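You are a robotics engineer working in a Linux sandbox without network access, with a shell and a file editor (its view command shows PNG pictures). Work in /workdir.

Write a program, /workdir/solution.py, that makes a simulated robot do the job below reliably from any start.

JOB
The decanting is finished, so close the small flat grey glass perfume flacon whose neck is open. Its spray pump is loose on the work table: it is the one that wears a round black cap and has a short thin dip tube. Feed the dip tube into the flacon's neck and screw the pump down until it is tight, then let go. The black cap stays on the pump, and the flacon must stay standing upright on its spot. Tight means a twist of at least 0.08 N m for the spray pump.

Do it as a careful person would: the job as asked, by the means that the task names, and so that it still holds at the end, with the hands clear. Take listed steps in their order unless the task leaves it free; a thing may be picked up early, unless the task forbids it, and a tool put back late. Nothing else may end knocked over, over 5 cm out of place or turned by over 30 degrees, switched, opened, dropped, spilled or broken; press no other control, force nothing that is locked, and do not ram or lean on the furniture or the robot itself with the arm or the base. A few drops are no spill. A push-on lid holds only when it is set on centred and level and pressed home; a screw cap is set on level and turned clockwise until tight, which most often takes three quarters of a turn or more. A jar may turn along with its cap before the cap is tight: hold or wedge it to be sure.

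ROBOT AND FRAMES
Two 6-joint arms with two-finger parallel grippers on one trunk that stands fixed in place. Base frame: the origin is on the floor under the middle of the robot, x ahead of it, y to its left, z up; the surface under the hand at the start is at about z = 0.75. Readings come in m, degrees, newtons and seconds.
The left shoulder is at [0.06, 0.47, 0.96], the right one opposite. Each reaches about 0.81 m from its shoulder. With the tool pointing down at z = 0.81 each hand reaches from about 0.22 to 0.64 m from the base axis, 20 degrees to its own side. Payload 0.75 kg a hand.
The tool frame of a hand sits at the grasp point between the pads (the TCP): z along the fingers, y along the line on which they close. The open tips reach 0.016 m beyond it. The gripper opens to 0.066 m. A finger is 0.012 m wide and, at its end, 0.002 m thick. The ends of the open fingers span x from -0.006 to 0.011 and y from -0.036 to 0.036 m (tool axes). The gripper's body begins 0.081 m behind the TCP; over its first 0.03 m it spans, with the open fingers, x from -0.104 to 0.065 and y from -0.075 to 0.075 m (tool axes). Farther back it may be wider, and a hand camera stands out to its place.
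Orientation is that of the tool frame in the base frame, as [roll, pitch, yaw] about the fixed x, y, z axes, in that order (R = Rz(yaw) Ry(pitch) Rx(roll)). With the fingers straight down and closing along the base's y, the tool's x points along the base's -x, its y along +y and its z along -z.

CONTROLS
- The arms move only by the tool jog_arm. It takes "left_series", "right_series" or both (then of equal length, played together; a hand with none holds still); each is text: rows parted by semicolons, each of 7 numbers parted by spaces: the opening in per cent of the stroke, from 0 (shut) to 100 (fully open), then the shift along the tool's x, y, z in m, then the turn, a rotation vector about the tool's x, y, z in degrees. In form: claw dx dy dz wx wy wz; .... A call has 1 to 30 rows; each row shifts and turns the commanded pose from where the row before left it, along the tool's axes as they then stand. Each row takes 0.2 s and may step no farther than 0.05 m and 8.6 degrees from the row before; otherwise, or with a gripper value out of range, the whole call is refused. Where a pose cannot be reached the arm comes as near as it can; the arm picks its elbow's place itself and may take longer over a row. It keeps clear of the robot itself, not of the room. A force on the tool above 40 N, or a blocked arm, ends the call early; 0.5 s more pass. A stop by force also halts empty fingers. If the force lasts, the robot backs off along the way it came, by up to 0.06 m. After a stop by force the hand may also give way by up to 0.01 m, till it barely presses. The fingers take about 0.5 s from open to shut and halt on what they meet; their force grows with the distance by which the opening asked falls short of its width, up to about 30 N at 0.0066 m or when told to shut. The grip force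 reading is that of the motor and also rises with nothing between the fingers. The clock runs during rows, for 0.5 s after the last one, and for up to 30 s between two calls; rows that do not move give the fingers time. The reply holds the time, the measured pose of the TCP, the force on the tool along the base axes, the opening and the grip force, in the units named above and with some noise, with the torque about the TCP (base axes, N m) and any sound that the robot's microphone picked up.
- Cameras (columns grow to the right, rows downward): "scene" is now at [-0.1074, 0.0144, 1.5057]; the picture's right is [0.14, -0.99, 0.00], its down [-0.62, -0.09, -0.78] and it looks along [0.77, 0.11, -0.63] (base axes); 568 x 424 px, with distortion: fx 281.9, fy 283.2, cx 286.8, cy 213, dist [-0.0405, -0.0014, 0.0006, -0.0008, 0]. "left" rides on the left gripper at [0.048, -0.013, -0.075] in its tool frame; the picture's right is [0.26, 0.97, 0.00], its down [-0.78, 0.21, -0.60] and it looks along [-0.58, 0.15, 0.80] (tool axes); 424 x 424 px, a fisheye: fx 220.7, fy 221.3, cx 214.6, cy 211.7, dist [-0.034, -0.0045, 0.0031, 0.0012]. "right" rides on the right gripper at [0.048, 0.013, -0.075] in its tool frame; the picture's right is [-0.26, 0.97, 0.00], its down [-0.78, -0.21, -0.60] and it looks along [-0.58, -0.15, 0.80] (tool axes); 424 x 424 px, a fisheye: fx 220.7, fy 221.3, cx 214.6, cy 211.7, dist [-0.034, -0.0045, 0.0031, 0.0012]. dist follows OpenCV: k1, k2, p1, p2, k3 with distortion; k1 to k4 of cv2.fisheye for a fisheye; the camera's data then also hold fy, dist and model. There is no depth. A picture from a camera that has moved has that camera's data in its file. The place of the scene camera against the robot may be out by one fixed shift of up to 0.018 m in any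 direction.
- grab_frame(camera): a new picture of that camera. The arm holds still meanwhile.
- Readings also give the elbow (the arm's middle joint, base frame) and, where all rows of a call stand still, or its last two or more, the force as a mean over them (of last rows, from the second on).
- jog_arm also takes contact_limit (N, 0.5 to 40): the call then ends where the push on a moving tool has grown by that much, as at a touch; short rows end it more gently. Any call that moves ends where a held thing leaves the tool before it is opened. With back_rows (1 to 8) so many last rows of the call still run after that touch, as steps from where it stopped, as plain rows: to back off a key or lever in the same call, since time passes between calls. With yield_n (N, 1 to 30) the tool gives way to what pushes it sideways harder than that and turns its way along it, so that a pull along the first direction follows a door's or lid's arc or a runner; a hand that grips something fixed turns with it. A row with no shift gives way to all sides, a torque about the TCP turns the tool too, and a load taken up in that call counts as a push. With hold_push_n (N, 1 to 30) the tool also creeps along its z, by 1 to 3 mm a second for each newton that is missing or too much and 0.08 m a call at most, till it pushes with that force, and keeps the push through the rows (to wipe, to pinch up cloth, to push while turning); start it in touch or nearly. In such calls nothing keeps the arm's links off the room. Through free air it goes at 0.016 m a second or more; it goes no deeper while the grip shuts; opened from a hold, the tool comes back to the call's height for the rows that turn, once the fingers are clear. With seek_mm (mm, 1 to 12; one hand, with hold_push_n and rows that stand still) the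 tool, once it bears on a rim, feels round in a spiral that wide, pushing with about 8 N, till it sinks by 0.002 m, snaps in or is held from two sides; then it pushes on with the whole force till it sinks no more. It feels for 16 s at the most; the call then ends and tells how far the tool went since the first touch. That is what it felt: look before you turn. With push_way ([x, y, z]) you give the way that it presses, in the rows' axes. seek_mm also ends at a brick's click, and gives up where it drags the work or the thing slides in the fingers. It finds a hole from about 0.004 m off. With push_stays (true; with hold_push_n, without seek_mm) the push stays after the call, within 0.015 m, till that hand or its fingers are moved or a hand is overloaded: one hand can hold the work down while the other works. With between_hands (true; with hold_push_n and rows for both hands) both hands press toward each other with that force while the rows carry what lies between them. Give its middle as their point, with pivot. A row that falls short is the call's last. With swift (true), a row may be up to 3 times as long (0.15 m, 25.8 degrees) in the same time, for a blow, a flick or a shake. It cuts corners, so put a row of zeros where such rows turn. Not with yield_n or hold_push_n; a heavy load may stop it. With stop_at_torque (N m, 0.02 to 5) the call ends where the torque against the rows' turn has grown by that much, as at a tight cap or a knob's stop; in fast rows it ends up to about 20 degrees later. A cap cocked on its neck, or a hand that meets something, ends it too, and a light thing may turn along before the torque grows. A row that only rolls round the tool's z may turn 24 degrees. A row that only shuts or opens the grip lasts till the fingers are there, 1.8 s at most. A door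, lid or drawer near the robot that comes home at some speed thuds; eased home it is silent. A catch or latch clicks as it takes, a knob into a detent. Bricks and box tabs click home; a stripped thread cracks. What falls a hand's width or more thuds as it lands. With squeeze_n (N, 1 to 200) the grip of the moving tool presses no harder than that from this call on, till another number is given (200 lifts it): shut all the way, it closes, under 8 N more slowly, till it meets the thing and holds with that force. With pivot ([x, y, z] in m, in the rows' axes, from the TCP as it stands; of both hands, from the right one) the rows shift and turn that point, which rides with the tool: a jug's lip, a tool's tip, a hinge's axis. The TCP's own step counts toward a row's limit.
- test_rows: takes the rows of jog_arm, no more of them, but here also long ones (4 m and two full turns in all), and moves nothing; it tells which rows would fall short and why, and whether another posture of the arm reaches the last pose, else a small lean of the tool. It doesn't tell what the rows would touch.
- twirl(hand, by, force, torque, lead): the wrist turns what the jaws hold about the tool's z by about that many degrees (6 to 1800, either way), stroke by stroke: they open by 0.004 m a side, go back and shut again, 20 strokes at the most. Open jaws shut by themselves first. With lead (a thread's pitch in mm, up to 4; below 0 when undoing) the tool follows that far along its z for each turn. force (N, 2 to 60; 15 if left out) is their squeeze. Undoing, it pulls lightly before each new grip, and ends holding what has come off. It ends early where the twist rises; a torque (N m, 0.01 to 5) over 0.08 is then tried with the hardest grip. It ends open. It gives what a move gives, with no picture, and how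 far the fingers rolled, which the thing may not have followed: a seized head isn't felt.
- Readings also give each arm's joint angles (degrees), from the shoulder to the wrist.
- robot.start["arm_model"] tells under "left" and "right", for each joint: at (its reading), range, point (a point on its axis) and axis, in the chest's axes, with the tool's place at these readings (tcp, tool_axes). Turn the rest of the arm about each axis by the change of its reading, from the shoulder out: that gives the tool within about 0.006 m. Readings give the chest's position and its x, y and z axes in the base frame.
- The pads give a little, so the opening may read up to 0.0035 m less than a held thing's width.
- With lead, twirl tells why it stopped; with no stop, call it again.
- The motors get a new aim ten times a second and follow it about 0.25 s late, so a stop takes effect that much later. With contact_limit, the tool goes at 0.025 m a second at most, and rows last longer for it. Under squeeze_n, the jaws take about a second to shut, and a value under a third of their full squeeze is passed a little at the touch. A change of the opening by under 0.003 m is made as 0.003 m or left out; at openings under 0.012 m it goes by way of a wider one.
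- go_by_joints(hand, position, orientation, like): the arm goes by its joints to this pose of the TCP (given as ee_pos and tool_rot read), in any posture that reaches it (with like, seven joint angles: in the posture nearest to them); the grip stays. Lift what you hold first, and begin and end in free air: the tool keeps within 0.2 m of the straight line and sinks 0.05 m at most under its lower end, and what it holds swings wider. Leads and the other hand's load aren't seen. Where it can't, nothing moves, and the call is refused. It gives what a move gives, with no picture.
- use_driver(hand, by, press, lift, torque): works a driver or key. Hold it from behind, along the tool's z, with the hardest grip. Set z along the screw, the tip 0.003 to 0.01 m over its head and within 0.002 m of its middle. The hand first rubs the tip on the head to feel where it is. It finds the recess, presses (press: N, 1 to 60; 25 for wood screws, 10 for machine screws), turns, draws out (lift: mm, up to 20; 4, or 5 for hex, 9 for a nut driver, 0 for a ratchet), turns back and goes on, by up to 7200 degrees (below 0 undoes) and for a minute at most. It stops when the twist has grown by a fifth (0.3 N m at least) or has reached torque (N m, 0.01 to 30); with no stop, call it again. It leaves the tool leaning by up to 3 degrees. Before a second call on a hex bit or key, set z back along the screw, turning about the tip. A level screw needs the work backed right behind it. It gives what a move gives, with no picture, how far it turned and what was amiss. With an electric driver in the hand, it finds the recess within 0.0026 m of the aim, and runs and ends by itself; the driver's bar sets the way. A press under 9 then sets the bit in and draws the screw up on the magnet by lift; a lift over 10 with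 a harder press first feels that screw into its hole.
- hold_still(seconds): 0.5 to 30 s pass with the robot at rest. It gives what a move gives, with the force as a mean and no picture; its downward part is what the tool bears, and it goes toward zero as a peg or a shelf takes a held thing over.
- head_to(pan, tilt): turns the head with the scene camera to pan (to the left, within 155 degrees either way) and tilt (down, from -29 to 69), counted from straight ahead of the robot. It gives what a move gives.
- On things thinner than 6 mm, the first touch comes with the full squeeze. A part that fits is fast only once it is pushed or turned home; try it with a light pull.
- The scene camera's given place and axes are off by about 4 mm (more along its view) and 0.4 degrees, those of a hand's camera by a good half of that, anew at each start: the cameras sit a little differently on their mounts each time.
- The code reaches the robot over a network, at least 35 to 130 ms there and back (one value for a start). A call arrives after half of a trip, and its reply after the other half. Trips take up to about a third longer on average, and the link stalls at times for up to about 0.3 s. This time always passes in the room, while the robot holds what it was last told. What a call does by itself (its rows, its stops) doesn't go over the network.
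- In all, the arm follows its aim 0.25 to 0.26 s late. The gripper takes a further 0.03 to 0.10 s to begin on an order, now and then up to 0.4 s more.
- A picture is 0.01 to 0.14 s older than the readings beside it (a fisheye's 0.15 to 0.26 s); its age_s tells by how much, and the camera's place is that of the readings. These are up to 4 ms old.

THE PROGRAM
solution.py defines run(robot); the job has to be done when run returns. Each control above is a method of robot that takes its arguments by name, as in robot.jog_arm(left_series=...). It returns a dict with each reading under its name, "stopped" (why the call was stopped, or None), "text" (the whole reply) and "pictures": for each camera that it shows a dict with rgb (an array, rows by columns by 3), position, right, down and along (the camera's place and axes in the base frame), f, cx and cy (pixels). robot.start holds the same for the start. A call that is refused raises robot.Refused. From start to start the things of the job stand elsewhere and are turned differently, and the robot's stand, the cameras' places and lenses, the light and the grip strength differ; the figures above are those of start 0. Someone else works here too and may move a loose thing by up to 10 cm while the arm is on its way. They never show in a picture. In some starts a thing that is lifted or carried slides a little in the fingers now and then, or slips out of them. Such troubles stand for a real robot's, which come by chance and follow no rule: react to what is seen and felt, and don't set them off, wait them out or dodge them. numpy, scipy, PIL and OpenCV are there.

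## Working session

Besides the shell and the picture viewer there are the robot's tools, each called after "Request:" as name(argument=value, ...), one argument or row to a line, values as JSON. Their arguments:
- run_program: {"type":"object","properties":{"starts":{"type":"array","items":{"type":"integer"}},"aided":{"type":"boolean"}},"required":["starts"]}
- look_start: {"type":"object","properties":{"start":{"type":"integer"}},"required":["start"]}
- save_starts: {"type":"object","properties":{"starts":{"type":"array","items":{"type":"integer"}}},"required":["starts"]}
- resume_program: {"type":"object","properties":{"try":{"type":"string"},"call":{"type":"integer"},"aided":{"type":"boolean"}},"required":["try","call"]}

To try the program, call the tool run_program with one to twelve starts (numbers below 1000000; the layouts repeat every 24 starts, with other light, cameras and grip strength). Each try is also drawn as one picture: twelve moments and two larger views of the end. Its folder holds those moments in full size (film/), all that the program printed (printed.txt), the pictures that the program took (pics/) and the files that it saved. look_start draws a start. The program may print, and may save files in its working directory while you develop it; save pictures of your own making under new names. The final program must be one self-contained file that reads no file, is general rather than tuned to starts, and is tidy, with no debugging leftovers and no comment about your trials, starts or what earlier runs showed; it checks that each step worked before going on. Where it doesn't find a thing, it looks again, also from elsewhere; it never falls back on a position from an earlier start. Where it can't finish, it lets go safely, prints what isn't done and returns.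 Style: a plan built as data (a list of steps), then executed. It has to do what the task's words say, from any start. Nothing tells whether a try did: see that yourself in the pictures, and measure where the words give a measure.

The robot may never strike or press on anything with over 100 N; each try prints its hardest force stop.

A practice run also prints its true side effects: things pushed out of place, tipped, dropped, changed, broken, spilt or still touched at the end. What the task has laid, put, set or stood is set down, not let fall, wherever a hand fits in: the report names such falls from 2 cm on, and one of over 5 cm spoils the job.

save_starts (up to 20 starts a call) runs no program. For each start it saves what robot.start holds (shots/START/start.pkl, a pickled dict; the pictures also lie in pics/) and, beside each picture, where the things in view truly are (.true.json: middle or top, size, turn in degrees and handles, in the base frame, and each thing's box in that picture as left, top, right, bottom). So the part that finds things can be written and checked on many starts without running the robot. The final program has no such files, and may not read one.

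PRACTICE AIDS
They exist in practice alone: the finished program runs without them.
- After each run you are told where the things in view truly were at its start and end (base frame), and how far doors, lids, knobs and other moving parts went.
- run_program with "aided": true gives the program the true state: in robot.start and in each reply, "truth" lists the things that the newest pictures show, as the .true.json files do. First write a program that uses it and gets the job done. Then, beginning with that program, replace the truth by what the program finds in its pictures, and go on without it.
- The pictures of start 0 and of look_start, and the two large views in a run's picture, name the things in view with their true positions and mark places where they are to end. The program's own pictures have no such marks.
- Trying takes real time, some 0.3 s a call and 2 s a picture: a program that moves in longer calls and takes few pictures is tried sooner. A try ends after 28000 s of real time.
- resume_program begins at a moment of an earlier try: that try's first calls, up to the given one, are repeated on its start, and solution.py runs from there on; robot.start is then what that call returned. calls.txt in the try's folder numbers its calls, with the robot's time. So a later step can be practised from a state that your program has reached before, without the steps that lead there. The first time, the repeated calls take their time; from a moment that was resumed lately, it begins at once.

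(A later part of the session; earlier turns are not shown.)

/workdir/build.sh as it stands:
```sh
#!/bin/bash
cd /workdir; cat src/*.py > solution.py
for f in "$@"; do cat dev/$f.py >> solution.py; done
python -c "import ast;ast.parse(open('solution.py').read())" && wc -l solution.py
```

Request:
run_program(
  starts=[208,124,72,98,127],
  aided=true,
)

```text
start 208: the program ran to its end; ended at 642 s after 500 calls; force stops 0; side effects: none; picture: runs/074_start208/film.png
truly, at the start (base frame, m): small perfume flacon middle [0.48, -0.025, 0.776], turned -42.0 degrees; spray pump middle [0.451, 0.08, 0.76], turned -114.0 degrees; round flacon cap middle [0.474, 0.07, 0.76], turned -114.0 degrees; toner cap middle [0.601, -0.214, 0.918], turned 178.0 degrees; test tube middle [0.596, 0.117, 0.832], turned 90.0 degrees; test tube middle [0.598, 0.142, 0.832], turned 90.0 degrees; test tube middle [0.6, 0.167, 0.832], turned 90.0 degrees; test tube middle [0.602, 0.192, 0.832], turned 90.0 degrees; test tube middle [0.603, 0.217, 0.832], turned 90.0 degrees; toner bottle middle [0.601, -0.214, 0.835], turned 178.0 degrees; flacon cap middle [0.579, -0.129, 0.764], turned 93.0 degrees; square sample cap middle [0.631, 0.19, 0.842], turned 86.0 degrees; square sample cap middle [0.632, 0.215, 0.838], turned 98.0 degrees; test tube rack middle [0.613, 0.154, 0.786], turned 86.0 degrees; sample cap middle [0.633, -0.189, 0.815], turned 90.0 degrees; flacon cap middle [0.583, -0.021, 0.764], turned 84.0 degrees
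truly, at the end (base frame, m): small perfume flacon middle [0.475, -0.026, 0.776], turned -95.0 degrees; round flacon cap middle [0.475, -0.026, 0.809], turned -180.0 degrees; flacon cap middle [0.583, -0.021, 0.764], turned 84.0 degrees; flacon cap middle [0.579, -0.129, 0.764], turned 93.0 degrees; test tube middle [0.596, 0.117, 0.832], turned 90.0 degrees; dropper cap middle [0.646, 0.049, 0.806], turned 125.0 degrees; black perfume flacon middle [0.636, -0.027, 0.764], turned 84.0 degrees; test tube middle [0.598, 0.142, 0.832], turned 90.0 degrees; dropper bottle middle [0.646, 0.049, 0.785], turned 125.0 degrees; toner cap middle [0.601, -0.214, 0.918], turned 178.0 degrees; green perfume flacon middle [0.631, -0.126, 0.764], turned 93.0 degrees; dropper cap middle [0.666, 0.084, 0.804], turned 120.0 degrees; toner bottle middle [0.601, -0.214, 0.835], turned 178.0 degrees; test tube middle [0.6, 0.167, 0.832], turned 90.0 degrees; dropper bottle middle [0.666, 0.084, 0.783], turned 120.0 degrees; test tube rack middle [0.613, 0.154, 0.786], turned 86.0 degrees
truly, parts that move: silver button slides from 0 (shut) to 3 (open) mm: -0 at the start, -0 to -0 on the way, -0 at the end
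done: the pump is tight on the flacon

start 124: the program ran to its end; ended at 607 s after 439 calls; force stops 0; side effects: none; picture: runs/074_start124/film.png
truly, at the start (base frame, m): small perfume flacon middle [0.444, 0.059, 0.776], turned 131.0 degrees; toner cap middle [0.651, -0.214, 0.918], turned 178.0 degrees; round flacon cap middle [0.524, 0.07, 0.76], turned -114.0 degrees; toner bottle middle [0.651, -0.214, 0.835], turned 178.0 degrees; flacon cap middle [0.629, -0.129, 0.764], turned 93.0 degrees; test tube middle [0.653, 0.217, 0.832], turned 90.0 degrees; test tube middle [0.652, 0.192, 0.832], turned 90.0 degrees; flacon cap middle [0.633, -0.021, 0.764], turned 84.0 degrees; test tube middle [0.65, 0.167, 0.832], turned 90.0 degrees; test tube middle [0.648, 0.142, 0.832], turned 90.0 degrees; sample cap middle [0.683, -0.189, 0.815], turned 90.0 degrees; test tube middle [0.646, 0.117, 0.832], turned 90.0 degrees; large storage basket middle [0.526, 0.532, 0.83], turned 89.0 degrees; white wiping cloth middle [0.525, 0.47, 0.754], its own corners [[0.588, 0.413, 0.754], [0.571, 0.542, 0.754], [0.462, 0.527, 0.754], [0.48, 0.398, 0.755]], 100% lying open; white-capped sample tube middle [0.683, -0.189, 0.781], turned 90.0 degrees; green perfume flacon middle [0.681, -0.126, 0.764], turned 93.0 degrees
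truly, at the end (base frame, m): small perfume flacon middle [0.44, 0.067, 0.776], turned 43.0 degrees; round flacon cap middle [0.44, 0.067, 0.809], turned 44.0 degrees; test tube middle [0.646, 0.117, 0.832], turned 90.0 degrees; test tube middle [0.648, 0.142, 0.832], turned 90.0 degrees; test tube middle [0.65, 0.167, 0.832], turned 90.0 degrees; flacon cap middle [0.633, -0.021, 0.764], turned 84.0 degrees; test tube middle [0.652, 0.192, 0.832], turned 90.0 degrees; wide sample cap middle [0.677, 0.14, 0.82], turned 90.0 degrees; dropper cap middle [0.696, 0.049, 0.806], turned 125.0 degrees; test tube rack middle [0.663, 0.154, 0.786], turned 86.0 degrees; test tube middle [0.653, 0.217, 0.832], turned 90.0 degrees; gold-capped sample vial middle [0.677, 0.14, 0.787], turned 90.0 degrees; square sample cap middle [0.681, 0.19, 0.842], turned 86.0 degrees; dropper bottle middle [0.696, 0.049, 0.785], turned 125.0 degrees; black perfume flacon middle [0.686, -0.027, 0.764], turned 84.0 degrees; flacon cap middle [0.629, -0.129, 0.764], turned 93.0 degrees
done: the pump is tight on the flacon

start 72: the program ran to its end; ended at 619 s after 458 calls; force stops 0; side effects: none; picture: runs/074_start72/film.png
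truly, at the start (base frame, m): small perfume flacon middle [0.462, -0.038, 0.776], turned -108.0 degrees; round flacon cap middle [0.524, -0.03, 0.76], turned -114.0 degrees; test tube middle [0.653, 0.117, 0.832], turned 90.0 degrees; test tube middle [0.652, 0.092, 0.832], turned 90.0 degrees; test tube middle [0.65, 0.067, 0.832], turned 90.0 degrees; test tube middle [0.648, 0.042, 0.832], turned 90.0 degrees; test tube middle [0.646, 0.017, 0.832], turned 90.0 degrees; toner cap middle [0.651, -0.314, 0.918], turned 178.0 degrees; white wiping cloth middle [0.525, 0.37, 0.754], its own corners [[0.588, 0.313, 0.754], [0.571, 0.442, 0.754], [0.462, 0.427, 0.754], [0.48, 0.298, 0.755]], 100% lying open; large storage basket middle [0.526, 0.432, 0.83], turned 89.0 degrees; flacon cap middle [0.633, -0.121, 0.764], turned 84.0 degrees; test tube rack middle [0.663, 0.054, 0.786], turned 86.0 degrees; flacon cap middle [0.629, -0.229, 0.764], turned 93.0 degrees; toner bottle middle [0.651, -0.314, 0.835], turned 178.0 degrees; slim glass vial middle [0.68, 0.296, 0.819], turned 88.0 degrees; dropper cap middle [0.696, -0.051, 0.806], turned 125.0 degrees
truly, at the end (base frame, m): small perfume flacon middle [0.458, -0.046, 0.776], turned 111.0 degrees; round flacon cap middle [0.458, -0.046, 0.809], turned -56.0 degrees; test tube middle [0.646, 0.017, 0.832], turned 90.0 degrees; test tube middle [0.648, 0.042, 0.832], turned 90.0 degrees; flacon cap middle [0.633, -0.121, 0.764], turned 84.0 degrees; test tube middle [0.65, 0.067, 0.832], turned 90.0 degrees; test tube middle [0.652, 0.092, 0.832], turned 90.0 degrees; dropper cap middle [0.696, -0.051, 0.806], turned 125.0 degrees; test tube rack middle [0.663, 0.054, 0.786], turned 86.0 degrees; test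 tube middle [0.653, 0.117, 0.832], turned 90.0 degrees; dropper bottle middle [0.696, -0.051, 0.785], turned 125.0 degrees; dropper cap middle [0.716, -0.016, 0.804], turned 120.0 degrees; yellow-capped sample vial middle [0.681, 0.09, 0.798], turned 86.0 degrees; black perfume flacon middle [0.686, -0.127, 0.764], turned 84.0 degrees; flacon cap middle [0.629, -0.229, 0.764], turned 93.0 degrees; dropper bottle middle [0.716, -0.016, 0.783], turned 120.0 degrees
done: the pump is tight on the flacon

start 98: the program ran to its end; ended at 582 s after 421 calls; force stops 0; side effects: flacon grey overcap came off; picture: runs/074_start98/film.png
truly, at the start (base frame, m): small perfume flacon middle [0.291, -0.074, 0.776], turned -40.0 degrees; toner cap middle [0.601, -0.264, 0.918], turned 178.0 degrees; toner bottle middle [0.601, -0.264, 0.835], turned 178.0 degrees; flacon cap middle [0.579, -0.179, 0.764], turned 93.0 degrees; sample cap middle [0.633, -0.239, 0.815], turned 90.0 degrees; round flacon cap middle [0.474, 0.02, 0.76], turned -114.0 degrees; spray pump middle [0.451, 0.03, 0.76], turned -114.0 degrees; flacon cap middle [0.583, -0.071, 0.764], turned 84.0 degrees; white-capped sample tube middle [0.633, -0.239, 0.781], turned 90.0 degrees; green perfume flacon middle [0.631, -0.176, 0.764], turned 93.0 degrees; test tube middle [0.6, 0.117, 0.832], turned 90.0 degrees; test tube middle [0.602, 0.142, 0.832], turned 90.0 degrees; test tube middle [0.598, 0.092, 0.832], turned 90.0 degrees; test tube middle [0.603, 0.167, 0.832], turned 90.0 degrees; test tube middle [0.596, 0.067, 0.832], turned 90.0 degrees; black perfume flacon middle [0.636, -0.077, 0.764], turned 84.0 degrees
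truly, at the end (base frame, m): small perfume flacon middle [0.288, -0.073, 0.776], turned -102.0 degrees; round flacon cap middle [0.288, -0.076, 0.819], turned 123.0 degrees; spray pump middle [0.288, -0.073, 0.783], turned -31.0 degrees; large storage basket middle [0.476, 0.482, 0.83], turned 89.0 degrees; flacon cap middle [0.583, -0.071, 0.764], turned 84.0 degrees; flacon cap middle [0.579, -0.179, 0.764], turned 93.0 degrees; white wiping cloth middle [0.475, 0.42, 0.754], its own corners [[0.538, 0.363, 0.754], [0.521, 0.492, 0.754], [0.412, 0.477, 0.754], [0.43, 0.348, 0.755]], 100% lying open; test tube middle [0.596, 0.067, 0.832], turned 90.0 degrees; test tube middle [0.598, 0.092, 0.832], turned 90.0 degrees; toner cap middle [0.601, -0.264, 0.918], turned 178.0 degrees; test tube middle [0.6, 0.117, 0.832], turned 90.0 degrees; toner bottle middle [0.601, -0.264, 0.835], turned 178.0 degrees; dropper cap middle [0.646, -0.001, 0.806], turned 125.0 degrees; black perfume flacon middle [0.636, -0.077, 0.764], turned 84.0 degrees; dropper bottle middle [0.646, -0.001, 0.785], turned 125.0 degrees; test tube middle [0.602, 0.142, 0.832], turned 90.0 degrees
done: the pump is tight on the flacon

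start 127: the program ran to its end; ended at 745 s after 561 calls; force stops 0; side effects: none; picture: runs/074_start127/film.png
truly, at the start (base frame, m): small perfume flacon middle [0.559, -0.114, 0.776], turned -80.0 degrees; round flacon cap middle [0.524, 0.02, 0.76], turned -114.0 degrees; toner cap middle [0.651, -0.264, 0.918], turned 178.0 degrees; test tube middle [0.646, 0.067, 0.832], turned 90.0 degrees; test tube middle [0.648, 0.092, 0.832], turned 90.0 degrees; test tube middle [0.65, 0.117, 0.832], turned 90.0 degrees; test tube middle [0.652, 0.142, 0.832], turned 90.0 degrees; test tube middle [0.653, 0.167, 0.832], turned 90.0 degrees; toner bottle middle [0.651, -0.264, 0.835], turned 178.0 degrees; test tube rack middle [0.663, 0.104, 0.786], turned 86.0 degrees; flacon cap middle [0.629, -0.179, 0.764], turned 93.0 degrees; sample cap middle [0.683, -0.239, 0.815], turned 90.0 degrees; dropper cap middle [0.697, 0.0, 0.806], turned 125.0 degrees; flacon cap middle [0.633, -0.071, 0.764], turned 84.0 degrees; lettered box lid middle [0.522, -0.504, 0.778], turned 91.0 degrees; dropper cap middle [0.716, 0.035, 0.804], turned 120.0 degrees
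truly, at the end (base frame, m): small perfume flacon middle [0.561, -0.115, 0.776], turned -170.0 degrees; round flacon cap middle [0.561, -0.115, 0.809], turned 8.0 degrees; flacon cap middle [0.633, -0.071, 0.764], turned 84.0 degrees; flacon cap middle [0.629, -0.179, 0.764], turned 93.0 degrees; toner cap middle [0.651, -0.264, 0.918], turned 178.0 degrees; black perfume flacon middle [0.686, -0.077, 0.764], turned 84.0 degrees; dropper cap middle [0.697, 0.0, 0.806], turned 125.0 degrees; green perfume flacon middle [0.681, -0.176, 0.764], turned 93.0 degrees; toner bottle middle [0.651, -0.264, 0.835], turned 178.0 degrees; sample cap middle [0.683, -0.239, 0.815], turned 90.0 degrees; test tube middle [0.646, 0.067, 0.832], turned 90.0 degrees; dropper bottle middle [0.697, 0.0, 0.785], turned 125.0 degrees; white-capped sample tube middle [0.683, -0.239, 0.781], turned 90.0 degrees; sample cap middle [0.692, -0.261, 0.814], turned 90.0 degrees; wide sample cap middle [0.708, -0.26, 0.813], turned 90.0 degrees; dropper cap middle [0.716, 0.035, 0.804], turned 120.0 degrees
truly, parts that move: silver button slides from 0 (shut) to 3 (open) mm: -0 at the start, -0 to -0 on the way, -0 at the end
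done: the pump is tight on the flacon
```

```bash
cd /workdir && for d in runs/074_*; do echo $d; grep -E "TEST|setback|under .* N" $d/debug.txt | cut -c1-170; done
```

```text
runs/074_start124
  under 17 N the flacon followed by 17 of 117 degrees
TEST lean 4 span 150
TEST final rel -113 fl 140.0 [0.451, 0.059, 0.776] cap [0.452, 0.059, 0.825] 4
TEST   back ['snap', 'pop', 'snap'] 0.809
TEST twist 22 18.52047252925248
TEST twist 24 50.43577822908114
TEST twist 24 36.85118128109599
TEST more rel -113 fl 38.0 [0.445, 0.061, 0.776] cap [0.443, 0.061, 0.827] 2
TEST   back ['snap', 'pop', 'snap'] 0.809
runs/074_start127
  under 17 N the flacon followed by 26 of 90 degrees
  under 19 N the flacon followed by 28 of 90 degrees
  under 21 N the flacon followed by 21 of 90 degrees
TEST lean 24 span 90
TEST final rel 27 fl -76.0 [0.561, -0.11, 0.776] cap [0.562, -0.109, 0.817] 4
TEST   back ['snap', 'pop', 'snap'] 0.809
TEST twist 22 31.35620947482721
TEST twist 24 23.345965812494057
TEST twist 24 40.68061191582552
TEST more rel 27 fl -167.0 [0.549, -0.111, 0.776] cap [0.549, -0.109, 0.819] 7
TEST   back ['snap', 'pop', 'snap'] 0.809
runs/074_start208
  under 17 N the flacon followed by 5 of 70 degrees
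TEST lean 27 span 70
TEST final rel 78 fl -44.0 [0.482, -0.029, 0.776] cap [0.484, -0.029, 0.823] 4
TEST   back ['snap', 'pop', 'snap'] 0.809
TEST twist 22 12.644841866959695
TEST twist 24 12.936584991627356
TEST twist 24 16.15875587882944
TEST more rel 77 fl -92.0 [0.469, -0.03, 0.776] cap [0.468, -0.029, 0.818] 2
TEST   back ['snap', 'pop', 'snap'] 0.809
runs/074_start72
  under 17 N the flacon followed by 16 of 117 degrees
TEST lean 19 span 120
TEST final rel 28 fl -116.0 [0.467, -0.047, 0.776] cap [0.466, -0.046, 0.817] 4
TEST   back ['snap', 'pop', 'snap'] 0.809
TEST twist 22 23.934593393271683
TEST twist 24 34.42742332852461
TEST twist 24 74.18987113098615
TEST more rel 28 fl 109.0 [0.457, -0.038, 0.776] cap [0.457, -0.037, 0.819] 1
TEST   back ['snap', 'pop', 'snap'] 0.809
runs/074_start98
  under 17 N the flacon followed by 9 of 117 degrees
TEST lean 3 span 150
TEST final rel -70 fl -33.0 [0.293, -0.071, 0.776] cap [0.294, -0.07, 0.82] 0
TEST   back ['snap', 'pop', 'snap'] 0.81
TEST twist 22 19.553112964210584
TEST twist 24 27.201784987624066
TEST twist 24 26.62511697273375
TEST more rel -70 fl -101.0 [0.283, -0.078, 0.776] cap [0.284, -0.078, 0.823] 1
TEST   back ['snap', 'pop'] 0.819
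```

```bash
cd /workdir && ./build.sh && awk 'length>120' solution.py; python -m pyflakes solution.py 2>&1 | head; grep -nE "truth|open\(['\"]|pickle|TEST|start [0-9]" solution.py; rm -rf src_074; cp -r src src_074; cp solution.py solution_074.py
```

```text
1772 solution.py
python3.13: No module named pyflakes
```

Request:
run_program(
  starts=[240,241,242,243,244,245,246,247,248,249,250,251],
)

```text
start 240: the program ran to its end; ended at 399 s after 292 calls; force stops 0; side effects: none; picture: runs/075_start240/film.png
truly, at the start (base frame, m): small perfume flacon middle [0.462, -0.038, 0.776], turned -108.0 degrees; round flacon cap middle [0.524, -0.03, 0.76], turned -114.0 degrees; toner cap middle [0.651, -0.314, 0.918], turned 178.0 degrees; flacon cap middle [0.629, -0.229, 0.764], turned 93.0 degrees; flacon cap middle [0.633, -0.121, 0.764], turned 84.0 degrees; toner bottle middle [0.651, -0.314, 0.835], turned 178.0 degrees; test tube middle [0.646, 0.017, 0.832], turned 90.0 degrees; sample cap middle [0.683, -0.289, 0.815], turned 90.0 degrees; dropper cap middle [0.696, -0.051, 0.806], turned 125.0 degrees; test tube middle [0.648, 0.042, 0.832], turned 90.0 degrees; green perfume flacon middle [0.681, -0.226, 0.764], turned 93.0 degrees; white-capped sample tube middle [0.683, -0.289, 0.781], turned 90.0 degrees; black perfume flacon middle [0.686, -0.127, 0.764], turned 84.0 degrees; test tube middle [0.65, 0.067, 0.832], turned 90.0 degrees; dropper bottle middle [0.696, -0.051, 0.785], turned 125.0 degrees; dropper cap middle [0.716, -0.016, 0.804], turned 120.0 degrees
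truly, at the end (base frame, m): small perfume flacon middle [0.46, -0.038, 0.776], turned -114.0 degrees; large storage basket middle [0.526, 0.432, 0.83], turned 89.0 degrees; toner cap middle [0.651, -0.314, 0.918], turned 178.0 degrees; lettered box lid middle [0.522, -0.554, 0.778], turned 91.0 degrees; flat gift box middle [0.522, -0.554, 0.77], turned 91.0 degrees; toner bottle middle [0.651, -0.314, 0.835], turned 178.0 degrees; round flacon cap middle [0.46, -0.038, 0.809], turned 36.0 degrees; flacon cap middle [0.629, -0.229, 0.764], turned 93.0 degrees
raise the hands
look at the neck
find the flacon
find the pump
take the pump to move it
lay the pump within reach
take the pump to feed it
hold the pump over the neck
aim the tube at the mouth
feed the tube into the neck
sink the pump onto the neck
leave the pump on the neck
bring the fingers round the cap
start the pump on its thread
screw the pump down
check that the pump is home
tighten the pump
  under 17 N the flacon followed by 14 of 90 degrees
turn the flacon to face as it did
let go
look at the closed flacon
done: the pump is tight on the flacon

start 241: the program ran to its end; ended at 415 s after 303 calls; force stops 0; side effects: none; picture: runs/075_start241/film.png
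truly, at the start (base frame, m): small perfume flacon middle [0.37, -0.11, 0.776], turned -68.0 degrees; toner cap middle [0.601, -0.264, 0.918], turned 178.0 degrees; toner bottle middle [0.601, -0.264, 0.835], turned 178.0 degrees; flacon cap middle [0.579, -0.179, 0.764], turned 93.0 degrees; spray pump middle [0.451, 0.031, 0.76], turned -114.0 degrees; round flacon cap middle [0.474, 0.02, 0.76], turned -114.0 degrees; sample cap middle [0.633, -0.239, 0.815], turned 90.0 degrees; test tube middle [0.598, 0.092, 0.832], turned 90.0 degrees; test tube middle [0.6, 0.117, 0.832], turned 90.0 degrees; test tube middle [0.596, 0.067, 0.832], turned 90.0 degrees; test tube middle [0.602, 0.142, 0.832], turned 90.0 degrees; flacon cap middle [0.583, -0.071, 0.764], turned 84.0 degrees; test tube middle [0.603, 0.167, 0.832], turned 90.0 degrees; white-capped sample tube middle [0.633, -0.239, 0.781], turned 90.0 degrees; wide sample cap middle [0.658, -0.26, 0.813], turned 90.0 degrees; green perfume flacon middle [0.631, -0.176, 0.764], turned 93.0 degrees
truly, at the end (base frame, m): small perfume flacon middle [0.378, -0.113, 0.776], turned -69.0 degrees; large storage basket middle [0.476, 0.482, 0.83], turned 89.0 degrees; lettered box lid middle [0.472, -0.504, 0.778], turned 91.0 degrees; round flacon cap middle [0.378, -0.113, 0.809], turned 139.0 degrees; toner cap middle [0.601, -0.264, 0.918], turned 178.0 degrees; flat gift box middle [0.472, -0.504, 0.77], turned 91.0 degrees; toner bottle middle [0.601, -0.264, 0.835], turned 178.0 degrees; slim glass vial middle [0.631, 0.365, 0.819], turned 88.0 degrees; slim glass vial middle [0.63, 0.346, 0.819], turned 88.0 degrees; test tube middle [0.603, 0.167, 0.832], turned 90.0 degrees; flacon cap middle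 [0.579, -0.179, 0.764], turned 93.0 degrees; test tube middle [0.602, 0.142, 0.832], turned 90.0 degrees; square sample cap middle [0.632, 0.165, 0.838], turned 98.0 degrees
truly, parts that move: silver button slides from 0 (shut) to 3 (open) mm: -0 at the start, -0 to -0 on the way, -0 at the end
raise the hands
look at the neck
find the flacon
find the pump
take the pump to move it
lay the pump within reach
take the pump to feed it
hold the pump over the neck
aim the tube at the mouth
feed the tube into the neck
sink the pump onto the neck
leave the pump on the neck
bring the fingers round the cap
start the pump on its thread
screw the pump down
check that the pump is home
tighten the pump
  under 17 N the flacon followed by 2 of 117 degrees
turn the flacon to face as it did
let go
look at the closed flacon
done: the pump is tight on the flacon

start 242: the program ran to its end; ended at 437 s after 293 calls; force stops 0; side effects: none; picture: runs/075_start242/film.png
truly, at the start (base frame, m): small perfume flacon middle [0.291, -0.074, 0.776], turned -40.0 degrees; toner cap middle [0.601, -0.264, 0.918], turned 178.0 degrees; toner bottle middle [0.601, -0.264, 0.835], turned 178.0 degrees; flacon cap middle [0.579, -0.179, 0.764], turned 93.0 degrees; round flacon cap middle [0.474, 0.02, 0.76], turned -114.0 degrees; spray pump middle [0.451, 0.03, 0.76], turned -114.0 degrees; flacon cap middle [0.583, -0.071, 0.764], turned 84.0 degrees; sample cap middle [0.633, -0.239, 0.815], turned 90.0 degrees; test tube middle [0.596, 0.067, 0.832], turned 90.0 degrees; test tube middle [0.598, 0.092, 0.832], turned 90.0 degrees; white-capped sample tube middle [0.633, -0.239, 0.781], turned 90.0 degrees; test tube middle [0.6, 0.117, 0.832],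 turned 90.0 degrees; green perfume flacon middle [0.631, -0.176, 0.764], turned 93.0 degrees; test tube middle [0.602, 0.142, 0.832], turned 90.0 degrees; test tube middle [0.603, 0.167, 0.832], turned 90.0 degrees; dropper cap middle [0.646, -0.001, 0.806], turned 125.0 degrees
truly, at the end (base frame, m): small perfume flacon middle [0.295, -0.073, 0.776], turned -36.0 degrees; large storage basket middle [0.476, 0.482, 0.83], turned 89.0 degrees; lettered box lid middle [0.472, -0.504, 0.778], turned 91.0 degrees; toner cap middle [0.601, -0.264, 0.918], turned 178.0 degrees; flat gift box middle [0.472, -0.504, 0.77], turned 91.0 degrees; round flacon cap middle [0.295, -0.073, 0.809], turned 92.0 degrees; toner bottle middle [0.601, -0.264, 0.835], turned 178.0 degrees; slim glass vial middle [0.63, 0.346, 0.819], turned 88.0 degrees; slim glass vial middle [0.631, 0.364, 0.819], turned 88.0 degrees; test tube middle [0.603, 0.167, 0.832], turned 90.0 degrees; flacon cap middle [0.579, -0.179, 0.764], turned 93.0 degrees; test tube middle [0.602, 0.142, 0.832], turned 90.0 degrees
raise the hands
look at the neck
find the flacon
find the pump
take the pump to move it
lay the pump within reach
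take the pump to feed it
hold the pump over the neck
aim the tube at the mouth
feed the tube into the neck
sink the pump onto the neck
leave the pump on the neck
bring the fingers round the cap
start the pump on its thread
screw the pump down
check that the pump is home
tighten the pump
  under 17 N the flacon followed by 16 of 117 degrees
turn the flacon to face as it did
let go
look at the closed flacon
done: the pump is tight on the flacon

start 243: the program ran to its end; ended at 151 s after 72 calls; force stops 0; side effects: none; picture: runs/075_start243/film.png
truly, at the start (base frame, m): small perfume flacon middle [0.439, 0.066, 0.776], turned -93.0 degrees; test tube middle [0.603, 0.217, 0.832], turned 90.0 degrees; slim glass vial middle [0.63, 0.396, 0.819], turned 88.0 degrees; slim glass vial middle [0.631, 0.414, 0.819], turned 88.0 degrees; test tube middle [0.602, 0.192, 0.832], turned 90.0 degrees; large storage basket middle [0.476, 0.532, 0.83], turned 89.0 degrees; slim glass vial middle [0.633, 0.433, 0.819], turned 88.0 degrees; test tube middle [0.6, 0.167, 0.832], turned 90.0 degrees; slim glass vial middle [0.635, 0.452, 0.819], turned 88.0 degrees; white wiping cloth middle [0.475, 0.47, 0.754], its own corners [[0.538, 0.413, 0.754], [0.521, 0.542, 0.754], [0.412, 0.527, 0.754], [0.43, 0.398, 0.755]], 100% lying open; toner cap middle [0.601, -0.214, 0.918], turned 178.0 degrees; slim glass vial middle [0.637, 0.471, 0.819], turned 88.0 degrees; test tube middle [0.598, 0.142, 0.832], turned 90.0 degrees; sample cap middle [0.45, 0.57, 0.818], turned 90.0 degrees; slim glass vial middle [0.636, 0.49, 0.819], turned 88.0 degrees; sample cap middle [0.515, 0.575, 0.818], turned 90.0 degrees
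truly, at the end (base frame, m): small perfume flacon middle [0.439, 0.066, 0.776], turned -93.0 degrees; lettered box lid middle [0.472, -0.454, 0.778], turned 91.0 degrees; large storage basket middle [0.476, 0.532, 0.83], turned 89.0 degrees; flat gift box middle [0.472, -0.454, 0.77], turned 91.0 degrees; toner cap middle [0.601, -0.214, 0.918], turned 178.0 degrees; test tube middle [0.603, 0.217, 0.832], turned 90.0 degrees; toner bottle middle [0.601, -0.214, 0.835], turned 178.0 degrees; slim glass vial middle [0.63, 0.396, 0.819], turned 88.0 degrees; test tube middle [0.602, 0.192, 0.832], turned 90.0 degrees; slim glass vial middle [0.631, 0.414, 0.819], turned 88.0 degrees; slim glass vial middle [0.633, 0.433, 0.819], turned 88.0 degrees; test tube middle [0.6, 0.167, 0.832], turned 90.0 degrees; square sample cap middle [0.632, 0.215, 0.838], turned 98.0 degrees; square sample cap middle [0.631, 0.19, 0.842], turned 86.0 degrees; test tube middle [0.598, 0.142, 0.832], turned 90.0 degrees; sample cap middle [0.642, -0.211, 0.814], turned 90.0 degrees
raise the hands
look at the neck
find the flacon
find the pump
take the pump to move it
setback: there is no room or reach to take the pump
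raise the hands
look at the neck
find the flacon
find the pump
take the pump to move it
setback: there is no room or reach to take the pump
raise the hands
look at the neck
find the flacon
find the pump
take the pump to move it
setback: there is no room or reach to take the pump
raise the hands
look at the neck
find the flacon
find the pump
take the pump to move it
setback: there is no room or reach to take the pump
raise the hands
look at the neck
find the flacon
find the pump
take the pump to move it
setback: there is no room or reach to take the pump
raise the hands
look at the neck
find the flacon
find the pump
take the pump to move it
setback: there is no room or reach to take the pump
raise the hands
look at the neck
find the flacon
find the pump
take the pump to move it
setback: there is no room or reach to take the pump
raise the hands
look at the neck
find the flacon
find the pump
take the pump to move it
setback: there is no room or reach to take the pump
raise the hands
look at the neck
find the flacon
find the pump
take the pump to move it
setback: there is no room or reach to take the pump
raise the hands
look at the neck
find the flacon
find the pump
take the pump to move it
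setback: there is no room or reach to take the pump
raise the hands
look at the neck
find the flacon
find the pump
take the pump to move it
setback: there is no room or reach to take the pump
raise the hands
look at the neck
find the flacon
find the pump
take the pump to move it
setback: there is no room or reach to take the pump
raise the hands
look at the neck
find the flacon
find the pump
take the pump to move it
setback: there is no room or reach to take the pump
raise the hands
look at the neck
find the flacon
find the pump
take the pump to move it
setback: there is no room or reach to take the pump
raise the hands
take the hands away
not done: the pump is not found

start 244: the program ran to its end; ended at 395 s after 293 calls; force stops 0; side effects: none; picture: runs/075_start244/film.png
truly, at the start (base frame, m): small perfume flacon middle [0.444, 0.059, 0.776], turned 131.0 degrees; round flacon cap middle [0.524, 0.07, 0.76], turned -114.0 degrees; toner cap middle [0.651, -0.214, 0.918], turned 178.0 degrees; test tube middle [0.652, 0.192, 0.832], turned 90.0 degrees; test tube middle [0.653, 0.217, 0.832], turned 90.0 degrees; test tube middle [0.65, 0.167, 0.832], turned 90.0 degrees; test tube middle [0.648, 0.142, 0.832], turned 90.0 degrees; test tube middle [0.646, 0.117, 0.832], turned 90.0 degrees; toner bottle middle [0.651, -0.214, 0.835], turned 178.0 degrees; flacon cap middle [0.629, -0.129, 0.764], turned 93.0 degrees; test tube rack middle [0.663, 0.154, 0.786], turned 86.0 degrees; flacon cap middle [0.633, -0.021, 0.764], turned 84.0 degrees; white wiping cloth middle [0.525, 0.47, 0.754], its own corners [[0.588, 0.413, 0.754], [0.571, 0.542, 0.754], [0.462, 0.527, 0.754], [0.48, 0.398, 0.755]], 100% lying open; large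 storage basket middle [0.526, 0.532, 0.83], turned 89.0 degrees; sample cap middle [0.683, -0.189, 0.815], turned 90.0 degrees; slim glass vial middle [0.68, 0.396, 0.819], turned 88.0 degrees
truly, at the end (base frame, m): small perfume flacon middle [0.444, 0.051, 0.776], turned 129.0 degrees; lettered box lid middle [0.522, -0.454, 0.778], turned 91.0 degrees; large storage basket middle [0.526, 0.532, 0.83], turned 89.0 degrees; flat gift box middle [0.522, -0.454, 0.77], turned 91.0 degrees; white wiping cloth middle [0.525, 0.47, 0.754], its own corners [[0.588, 0.413, 0.754], [0.571, 0.542, 0.754], [0.462, 0.527, 0.754], [0.48, 0.398, 0.755]], 100% lying open; toner cap middle [0.651, -0.214, 0.918], turned 178.0 degrees; round flacon cap middle [0.444, 0.051, 0.809], turned -115.0 degrees; test tube middle [0.653, 0.217, 0.832], turned 90.0 degrees
raise the hands
look at the neck
find the flacon
find the pump
take the pump to move it
lay the pump within reach
take the pump to feed it
hold the pump over the neck
aim the tube at the mouth
feed the tube into the neck
sink the pump onto the neck
leave the pump on the neck
bring the fingers round the cap
start the pump on its thread
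screw the pump down
check that the pump is home
tighten the pump
  under 17 N the flacon followed by 5 of 117 degrees
turn the flacon to face as it did
let go
look at the closed flacon
done: the pump is tight on the flacon

start 245: the program ran to its end; ended at 408 s after 283 calls; force stops 0; side effects: none; picture: runs/075_start245/film.png
truly, at the start (base frame, m): small perfume flacon middle [0.419, -0.123, 0.776], turned -173.0 degrees; toner cap middle [0.651, -0.314, 0.918], turned 178.0 degrees; toner bottle middle [0.651, -0.314, 0.835], turned 178.0 degrees; sample cap middle [0.683, -0.289, 0.815], turned 90.0 degrees; flacon cap middle [0.629, -0.229, 0.764], turned 93.0 degrees; white-capped sample tube middle [0.683, -0.289, 0.781], turned 90.0 degrees; spray pump middle [0.501, -0.02, 0.76], turned -114.0 degrees; round flacon cap middle [0.524, -0.03, 0.76], turned -114.0 degrees; green perfume flacon middle [0.681, -0.226, 0.764], turned 93.0 degrees; lettered box lid middle [0.522, -0.554, 0.778], turned 91.0 degrees; flacon cap middle [0.633, -0.121, 0.764], turned 84.0 degrees; test tube middle [0.648, 0.042, 0.832], turned 90.0 degrees; test tube middle [0.646, 0.017, 0.832], turned 90.0 degrees; test tube middle [0.65, 0.067, 0.832], turned 90.0 degrees; flat gift box middle [0.522, -0.554, 0.77], turned 91.0 degrees; test tube middle [0.652, 0.092, 0.832], turned 90.0 degrees
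truly, at the end (base frame, m): small perfume flacon middle [0.423, -0.13, 0.776], turned -178.0 degrees; large storage basket middle [0.526, 0.432, 0.83], turned 89.0 degrees; round flacon cap middle [0.423, -0.13, 0.809], turned -163.0 degrees; sample cap middle [0.54, 0.5, 0.818], turned 90.0 degrees; sample cap middle [0.565, 0.475, 0.818], turned 90.0 degrees; toner cap middle [0.651, -0.314, 0.918], turned 178.0 degrees; lettered box lid middle [0.522, -0.554, 0.778], turned 91.0 degrees; flat gift box middle [0.522, -0.554, 0.77], turned 91.0 degrees; toner bottle middle [0.651, -0.314, 0.835], turned 178.0 degrees
truly, parts that move: silver button slides from 0 (shut) to 3 (open) mm: -0 at the start, -0 to -0 on the way, -0 at the end
raise the hands
look at the neck
find the flacon
find the pump
take the pump to move it
lay the pump within reach
take the pump to feed it
hold the pump over the neck
aim the tube at the mouth
feed the tube into the neck
sink the pump onto the neck
leave the pump on the neck
bring the fingers round the cap
start the pump on its thread
screw the pump down
check that the pump is home
tighten the pump
  under 17 N the flacon followed by 4 of 117 degrees
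turn the flacon to face as it did
let go
look at the closed flacon
done: the pump is tight on the flacon

start 246: the program ran to its end; ended at 394 s after 283 calls; force stops 0; side effects: none; picture: runs/075_start246/film.png
truly, at the start (base frame, m): small perfume flacon middle [0.457, 0.043, 0.776], turned -78.0 degrees; round flacon cap middle [0.495, 0.095, 0.76], turned 66.0 degrees; test tube middle [0.596, 0.117, 0.832], turned 90.0 degrees; test tube middle [0.598, 0.142, 0.832], turned 90.0 degrees; test tube middle [0.6, 0.167, 0.832], turned 90.0 degrees; test tube middle [0.602, 0.192, 0.832], turned 90.0 degrees; test tube middle [0.603, 0.217, 0.832], turned 90.0 degrees; toner cap middle [0.601, -0.214, 0.918], turned 178.0 degrees; test tube rack middle [0.613, 0.154, 0.786], turned 86.0 degrees; dropper cap middle [0.646, 0.049, 0.806], turned 125.0 degrees; dropper cap middle [0.666, 0.084, 0.804], turned 120.0 degrees; flacon cap middle [0.583, -0.021, 0.764], turned 84.0 degrees; toner bottle middle [0.601, -0.214, 0.835], turned 178.0 degrees; flacon cap middle [0.579, -0.129, 0.764], turned 93.0 degrees; dropper bottle middle [0.646, 0.049, 0.785], turned 125.0 degrees; dropper bottle middle [0.666, 0.084, 0.783], turned 120.0 degrees
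truly, at the end (base frame, m): small perfume flacon middle [0.46, 0.04, 0.776], turned -76.0 degrees; lettered box lid middle [0.472, -0.454, 0.778], turned 91.0 degrees; large storage basket middle [0.476, 0.532, 0.83], turned 89.0 degrees; flat gift box middle [0.472, -0.454, 0.77], turned 91.0 degrees; toner cap middle [0.601, -0.214, 0.918], turned 178.0 degrees; test tube middle [0.603, 0.217, 0.832], turned 90.0 degrees; slim glass vial middle [0.63, 0.396, 0.819], turned 88.0 degrees; test tube middle [0.602, 0.192, 0.832], turned 90.0 degrees; slim glass vial middle [0.631, 0.414, 0.819], turned 88.0 degrees; toner bottle middle [0.601, -0.214, 0.835], turned 178.0 degrees; slim glass vial middle [0.633, 0.433, 0.819], turned 88.0 degrees; slim glass vial middle [0.635, 0.452, 0.819], turned 88.0 degrees; test tube middle [0.6, 0.167, 0.832], turned 90.0 degrees; slim glass vial middle [0.637, 0.471, 0.819], turned 88.0 degrees; slim glass vial middle [0.636, 0.49, 0.819], turned 88.0 degrees; round flacon cap middle [0.46, 0.04, 0.809], turned 108.0 degrees
raise the hands
look at the neck
find the flacon
find the pump
take the pump to move it
lay the pump within reach
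take the pump to feed it
hold the pump over the neck
aim the tube at the mouth
feed the tube into the neck
sink the pump onto the neck
leave the pump on the neck
bring the fingers round the cap
start the pump on its thread
screw the pump down
check that the pump is home
tighten the pump
  under 17 N the flacon followed by 12 of 117 degrees
turn the flacon to face as it did
let go
look at the closed flacon
done: the pump is tight on the flacon

start 247: the program ran to its end; ended at 529 s after 392 calls; force stops 0; side effects: none; picture: runs/075_start247/film.png
truly, at the start (base frame, m): small perfume flacon middle [0.559, -0.114, 0.776], turned -80.0 degrees; toner cap middle [0.651, -0.264, 0.918], turned 178.0 degrees; toner bottle middle [0.651, -0.264, 0.835], turned 178.0 degrees; sample cap middle [0.683, -0.239, 0.815], turned 90.0 degrees; flacon cap middle [0.629, -0.179, 0.764], turned 93.0 degrees; spray pump middle [0.501, 0.03, 0.76], turned -114.0 degrees; lettered box lid middle [0.522, -0.504, 0.778], turned 91.0 degrees; round flacon cap middle [0.524, 0.02, 0.76], turned -114.0 degrees; white-capped sample tube middle [0.683, -0.239, 0.781], turned 90.0 degrees; yellow-capped sample tube middle [0.692, -0.261, 0.781], turned 90.0 degrees; flat gift box middle [0.522, -0.504, 0.77], turned 91.0 degrees; green perfume flacon middle [0.681, -0.176, 0.764], turned 93.0 degrees; flacon cap middle [0.633, -0.071, 0.764], turned 84.0 degrees; test tube middle [0.648, 0.092, 0.832], turned 90.0 degrees; test tube middle [0.65, 0.117, 0.832], turned 90.0 degrees; test tube middle [0.646, 0.067, 0.832], turned 90.0 degrees
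truly, at the end (base frame, m): small perfume flacon middle [0.562, -0.108, 0.776], turned -72.0 degrees; large storage basket middle [0.526, 0.482, 0.83], turned 89.0 degrees; lettered box lid middle [0.522, -0.504, 0.778], turned 91.0 degrees; flat gift box middle [0.522, -0.504, 0.77], turned 91.0 degrees; toner cap middle [0.651, -0.264, 0.918], turned 178.0 degrees; toner bottle middle [0.651, -0.264, 0.835], turned 178.0 degrees; round flacon cap middle [0.562, -0.108, 0.809], turned -122.0 degrees
truly, parts that move: silver button slides from 0 (shut) to 3 (open) mm: -0 at the start, -0 to -0 on the way, -0 at the end
raise the hands
look at the neck
find the flacon
find the pump
take the pump to move it
lay the pump within reach
take the pump to feed it
hold the pump over the neck
aim the tube at the mouth
feed the tube into the neck
sink the pump onto the neck
leave the pump on the neck
bring the fingers round the cap
start the pump on its thread
screw the pump down
check that the pump is home
tighten the pump
  under 17 N the flacon followed by 30 of 90 degrees
  under 19 N the flacon followed by 22 of 90 degrees
  under 21 N the flacon followed by 20 of 90 degrees
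turn the flacon to face as it did
let go
look at the closed flacon
done: the pump is tight on the flacon

start 248: the program ran to its end; ended at 425 s after 314 calls; force stops 0; side effects: none; picture: runs/075_start248/film.png
truly, at the start (base frame, m): small perfume flacon middle [0.387, -0.036, 0.776], turned -102.0 degrees; toner cap middle [0.601, -0.264, 0.918], turned 178.0 degrees; toner bottle middle [0.601, -0.264, 0.835], turned 178.0 degrees; flacon cap middle [0.579, -0.179, 0.764], turned 93.0 degrees; round flacon cap middle [0.474, 0.02, 0.76], turned -114.0 degrees; sample cap middle [0.633, -0.239, 0.815], turned 90.0 degrees; test tube middle [0.598, 0.092, 0.832], turned 90.0 degrees; test tube middle [0.596, 0.067, 0.832], turned 90.0 degrees; test tube middle [0.6, 0.117, 0.832], turned 90.0 degrees; flacon cap middle [0.583, -0.071, 0.764], turned 84.0 degrees; test tube middle [0.602, 0.142, 0.832], turned 90.0 degrees; sample cap middle [0.642, -0.261, 0.814], turned 90.0 degrees; test tube middle [0.603, 0.167, 0.832], turned 90.0 degrees; white-capped sample tube middle [0.633, -0.239, 0.781], turned 90.0 degrees; wide sample cap middle [0.658, -0.26, 0.813], turned 90.0 degrees; green perfume flacon middle [0.631, -0.176, 0.764], turned 93.0 degrees
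truly, at the end (base frame, m): small perfume flacon middle [0.387, -0.034, 0.776], turned -103.0 degrees; large storage basket middle [0.476, 0.482, 0.83], turned 89.0 degrees; lettered box lid middle [0.472, -0.504, 0.778], turned 91.0 degrees; toner cap middle [0.601, -0.264, 0.918], turned 178.0 degrees; flat gift box middle [0.472, -0.504, 0.77], turned 91.0 degrees; toner bottle middle [0.601, -0.264, 0.835], turned 178.0 degrees; round flacon cap middle [0.387, -0.034, 0.809], turned -135.0 degrees; slim glass vial middle [0.631, 0.365, 0.819], turned 88.0 degrees; slim glass vial middle [0.63, 0.346, 0.819], turned 88.0 degrees; test tube middle [0.603, 0.167, 0.832], turned 90.0 degrees; flacon cap middle [0.579, -0.179, 0.764], turned 93.0 degrees; test tube middle [0.602, 0.142, 0.832], turned 90.0 degrees; test tube middle [0.6, 0.117, 0.832], turned 90.0 degrees
raise the hands
look at the neck
find the flacon
find the pump
take the pump to move it
lay the pump within reach
take the pump to feed it
hold the pump over the neck
aim the tube at the mouth
feed the tube into the neck
sink the pump onto the neck
leave the pump on the neck
bring the fingers round the cap
start the pump on its thread
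screw the pump down
check that the pump is home
tighten the pump
  under 17 N the flacon followed by 3 of 117 degrees
turn the flacon to face as it did
let go
look at the closed flacon
done: the pump is tight on the flacon

start 249: the program ran to its end; ended at 422 s after 300 calls; force stops 0; side effects: none; picture: runs/075_start249/film.png
truly, at the start (base frame, m): small perfume flacon middle [0.336, -0.07, 0.776], turned -104.0 degrees; toner cap middle [0.601, -0.264, 0.918], turned 178.0 degrees; round flacon cap middle [0.474, 0.02, 0.76], turned -114.0 degrees; test tube middle [0.598, 0.092, 0.832], turned 90.0 degrees; test tube middle [0.596, 0.067, 0.832], turned 90.0 degrees; test tube middle [0.6, 0.117, 0.832], turned 90.0 degrees; test tube middle [0.602, 0.142, 0.832], turned 90.0 degrees; test tube middle [0.603, 0.167, 0.832], turned 90.0 degrees; square sample cap middle [0.631, 0.14, 0.842], turned 86.0 degrees; square sample cap middle [0.632, 0.165, 0.838], turned 98.0 degrees; toner bottle middle [0.601, -0.264, 0.835], turned 178.0 degrees; flacon cap middle [0.579, -0.179, 0.764], turned 93.0 degrees; flacon cap middle [0.583, -0.071, 0.764], turned 84.0 degrees; test tube rack middle [0.613, 0.104, 0.786], turned 86.0 degrees; sample cap middle [0.633, -0.239, 0.815], turned 90.0 degrees; dropper cap middle [0.646, -0.001, 0.806], turned 125.0 degrees
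truly, at the end (base frame, m): small perfume flacon middle [0.338, -0.069, 0.776], turned -105.0 degrees; large storage basket middle [0.476, 0.482, 0.83], turned 89.0 degrees; lettered box lid middle [0.472, -0.504, 0.778], turned 91.0 degrees; white wiping cloth middle [0.475, 0.42, 0.754], its own corners [[0.538, 0.363, 0.754], [0.521, 0.492, 0.754], [0.412, 0.477, 0.754], [0.43, 0.348, 0.755]], 100% lying open; toner cap middle [0.601, -0.264, 0.918], turned 178.0 degrees; flat gift box middle [0.472, -0.504, 0.77], turned 91.0 degrees; round flacon cap middle [0.338, -0.069, 0.809], turned -52.0 degrees; toner bottle middle [0.601, -0.264, 0.835], turned 178.0 degrees; slim glass vial middle [0.631, 0.364, 0.819], turned 88.0 degrees; slim glass vial middle [0.63, 0.346, 0.819], turned 88.0 degrees; test tube middle [0.603, 0.167, 0.832], turned 90.0 degrees; sample cap middle [0.633, -0.239, 0.815], turned 90.0 degrees; flacon cap middle [0.579, -0.179, 0.764], turned 93.0 degrees; test tube middle [0.602, 0.142, 0.832], turned 90.0 degrees
raise the hands
look at the neck
find the flacon
find the pump
take the pump to move it
lay the pump within reach
take the pump to feed it
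hold the pump over the neck
aim the tube at the mouth
feed the tube into the neck
sink the pump onto the neck
leave the pump on the neck
bring the fingers round the cap
start the pump on its thread
screw the pump down
check that the pump is home
tighten the pump
  under 17 N the flacon followed by 2 of 117 degrees
turn the flacon to face as it did
let go
look at the closed flacon
done: the pump is tight on the flacon

start 250: the program ran to its end; ended at 377 s after 284 calls; force stops 0; side effects: none; picture: runs/075_start250/film.png
truly, at the start (base frame, m): small perfume flacon middle [0.441, -0.063, 0.776], turned -121.0 degrees; toner cap middle [0.601, -0.264, 0.918], turned 178.0 degrees; round flacon cap middle [0.474, 0.02, 0.76], turned -114.0 degrees; test tube middle [0.6, 0.117, 0.832], turned 90.0 degrees; test tube middle [0.602, 0.142, 0.832], turned 90.0 degrees; test tube middle [0.598, 0.092, 0.832], turned 90.0 degrees; test tube middle [0.603, 0.167, 0.832], turned 90.0 degrees; test tube middle [0.596, 0.067, 0.832], turned 90.0 degrees; flacon cap middle [0.579, -0.179, 0.764], turned 93.0 degrees; toner bottle middle [0.601, -0.264, 0.835], turned 178.0 degrees; flacon cap middle [0.583, -0.071, 0.764], turned 84.0 degrees; sample cap middle [0.633, -0.239, 0.815], turned 90.0 degrees; test tube rack middle [0.613, 0.104, 0.786], turned 86.0 degrees; sample cap middle [0.642, -0.261, 0.814], turned 90.0 degrees; dropper cap middle [0.646, -0.001, 0.806], turned 125.0 degrees; white-capped sample tube middle [0.633, -0.239, 0.781], turned 90.0 degrees
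truly, at the end (base frame, m): small perfume flacon middle [0.446, -0.065, 0.776], turned -122.0 degrees; large storage basket middle [0.476, 0.482, 0.83], turned 89.0 degrees; lettered box lid middle [0.472, -0.504, 0.778], turned 91.0 degrees; toner cap middle [0.601, -0.264, 0.918], turned 178.0 degrees; flat gift box middle [0.472, -0.504, 0.77], turned 91.0 degrees; toner bottle middle [0.601, -0.264, 0.835], turned 178.0 degrees; round flacon cap middle [0.446, -0.065, 0.809], turned -113.0 degrees; slim glass vial middle [0.63, 0.346, 0.819], turned 88.0 degrees; slim glass vial middle [0.631, 0.364, 0.819], turned 88.0 degrees; slim glass vial middle [0.633, 0.383, 0.819], turned 88.0 degrees; test tube middle [0.603, 0.167, 0.832], turned 90.0 degrees; sample cap middle [0.633, -0.239, 0.815], turned 90.0 degrees; flacon cap middle [0.579, -0.179, 0.764], turned 93.0 degrees; test tube middle [0.602, 0.142, 0.832], turned 90.0 degrees; white-capped sample tube middle [0.633, -0.239, 0.781], turned 90.0 degrees; yellow-capped sample tube middle [0.642, -0.261, 0.781], turned 90.0 degrees
raise the hands
look at the neck
find the flacon
find the pump
take the pump to move it
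lay the pump within reach
take the pump to feed it
hold the pump over the neck
aim the tube at the mouth
feed the tube into the neck
sink the pump onto the neck
leave the pump on the neck
bring the fingers round the cap
start the pump on its thread
screw the pump down
check that the pump is home
tighten the pump
  under 17 N the flacon followed by 6 of 117 degrees
turn the flacon to face as it did
let go
look at the closed flacon
done: the pump is tight on the flacon

start 251: the program ran to its end; ended at 409 s after 314 calls; force stops 0; side effects: none; picture: runs/075_start251/film.png
truly, at the start (base frame, m): small perfume flacon middle [0.309, -0.068, 0.776], turned -147.0 degrees; toner cap middle [0.601, -0.314, 0.918], turned 178.0 degrees; round flacon cap middle [0.474, -0.03, 0.76], turned -114.0 degrees; test tube middle [0.6, 0.067, 0.832], turned 90.0 degrees; test tube middle [0.598, 0.042, 0.832], turned 90.0 degrees; test tube middle [0.602, 0.092, 0.832], turned 90.0 degrees; test tube middle [0.596, 0.017, 0.832], turned 90.0 degrees; test tube middle [0.603, 0.117, 0.832], turned 90.0 degrees; toner bottle middle [0.601, -0.314, 0.835], turned 178.0 degrees; flacon cap middle [0.579, -0.229, 0.764], turned 93.0 degrees; flacon cap middle [0.583, -0.121, 0.764], turned 84.0 degrees; sample cap middle [0.633, -0.289, 0.815], turned 90.0 degrees; test tube rack middle [0.613, 0.054, 0.786], turned 86.0 degrees; dropper cap middle [0.647, -0.05, 0.806], turned 125.0 degrees; white-capped sample tube middle [0.633, -0.289, 0.781], turned 90.0 degrees; green perfume flacon middle [0.631, -0.226, 0.764], turned 93.0 degrees
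truly, at the end (base frame, m): small perfume flacon middle [0.311, -0.066, 0.776], turned -148.0 degrees; large storage basket middle [0.476, 0.432, 0.83], turned 89.0 degrees; toner cap middle [0.601, -0.314, 0.918], turned 178.0 degrees; lettered box lid middle [0.472, -0.554, 0.778], turned 91.0 degrees; round flacon cap middle [0.311, -0.066, 0.809], turned 30.0 degrees; toner bottle middle [0.601, -0.314, 0.835], turned 178.0 degrees; flat gift box middle [0.472, -0.554, 0.77], turned 91.0 degrees; sample cap middle [0.633, -0.289, 0.815], turned 90.0 degrees; slim glass vial middle [0.63, 0.296, 0.819], turned 88.0 degrees; flacon cap middle [0.579, -0.229, 0.764], turned 93.0 degrees; sample cap middle [0.642, -0.311, 0.814], turned 90.0 degrees; wide sample cap middle [0.658, -0.31, 0.813], turned 90.0 degrees; white-capped sample tube middle [0.633, -0.289, 0.781], turned 90.0 degrees; yellow-capped sample tube middle [0.642, -0.311, 0.781], turned 90.0 degrees
raise the hands
look at the neck
find the flacon
find the pump
take the pump to move it
lay the pump within reach
setback: the right arm was stopped: stopped in row 1 (right hand): the held thing left the tool; the commanded pose is now the measured one
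raise the hands
look at the neck
find the flacon
find the pump
take the pump to move it
lay the pump within reach
take the pump to feed it
hold the pump over the neck
aim the tube at the mouth
feed the tube into the neck
sink the pump onto the neck
leave the pump on the neck
bring the fingers round the cap
start the pump on its thread
screw the pump down
check that the pump is home
tighten the pump
  under 17 N the flacon followed by 4 of 117 degrees
turn the flacon to face as it did
let go
look at the closed flacon
done: the pump is tight on the flacon
```

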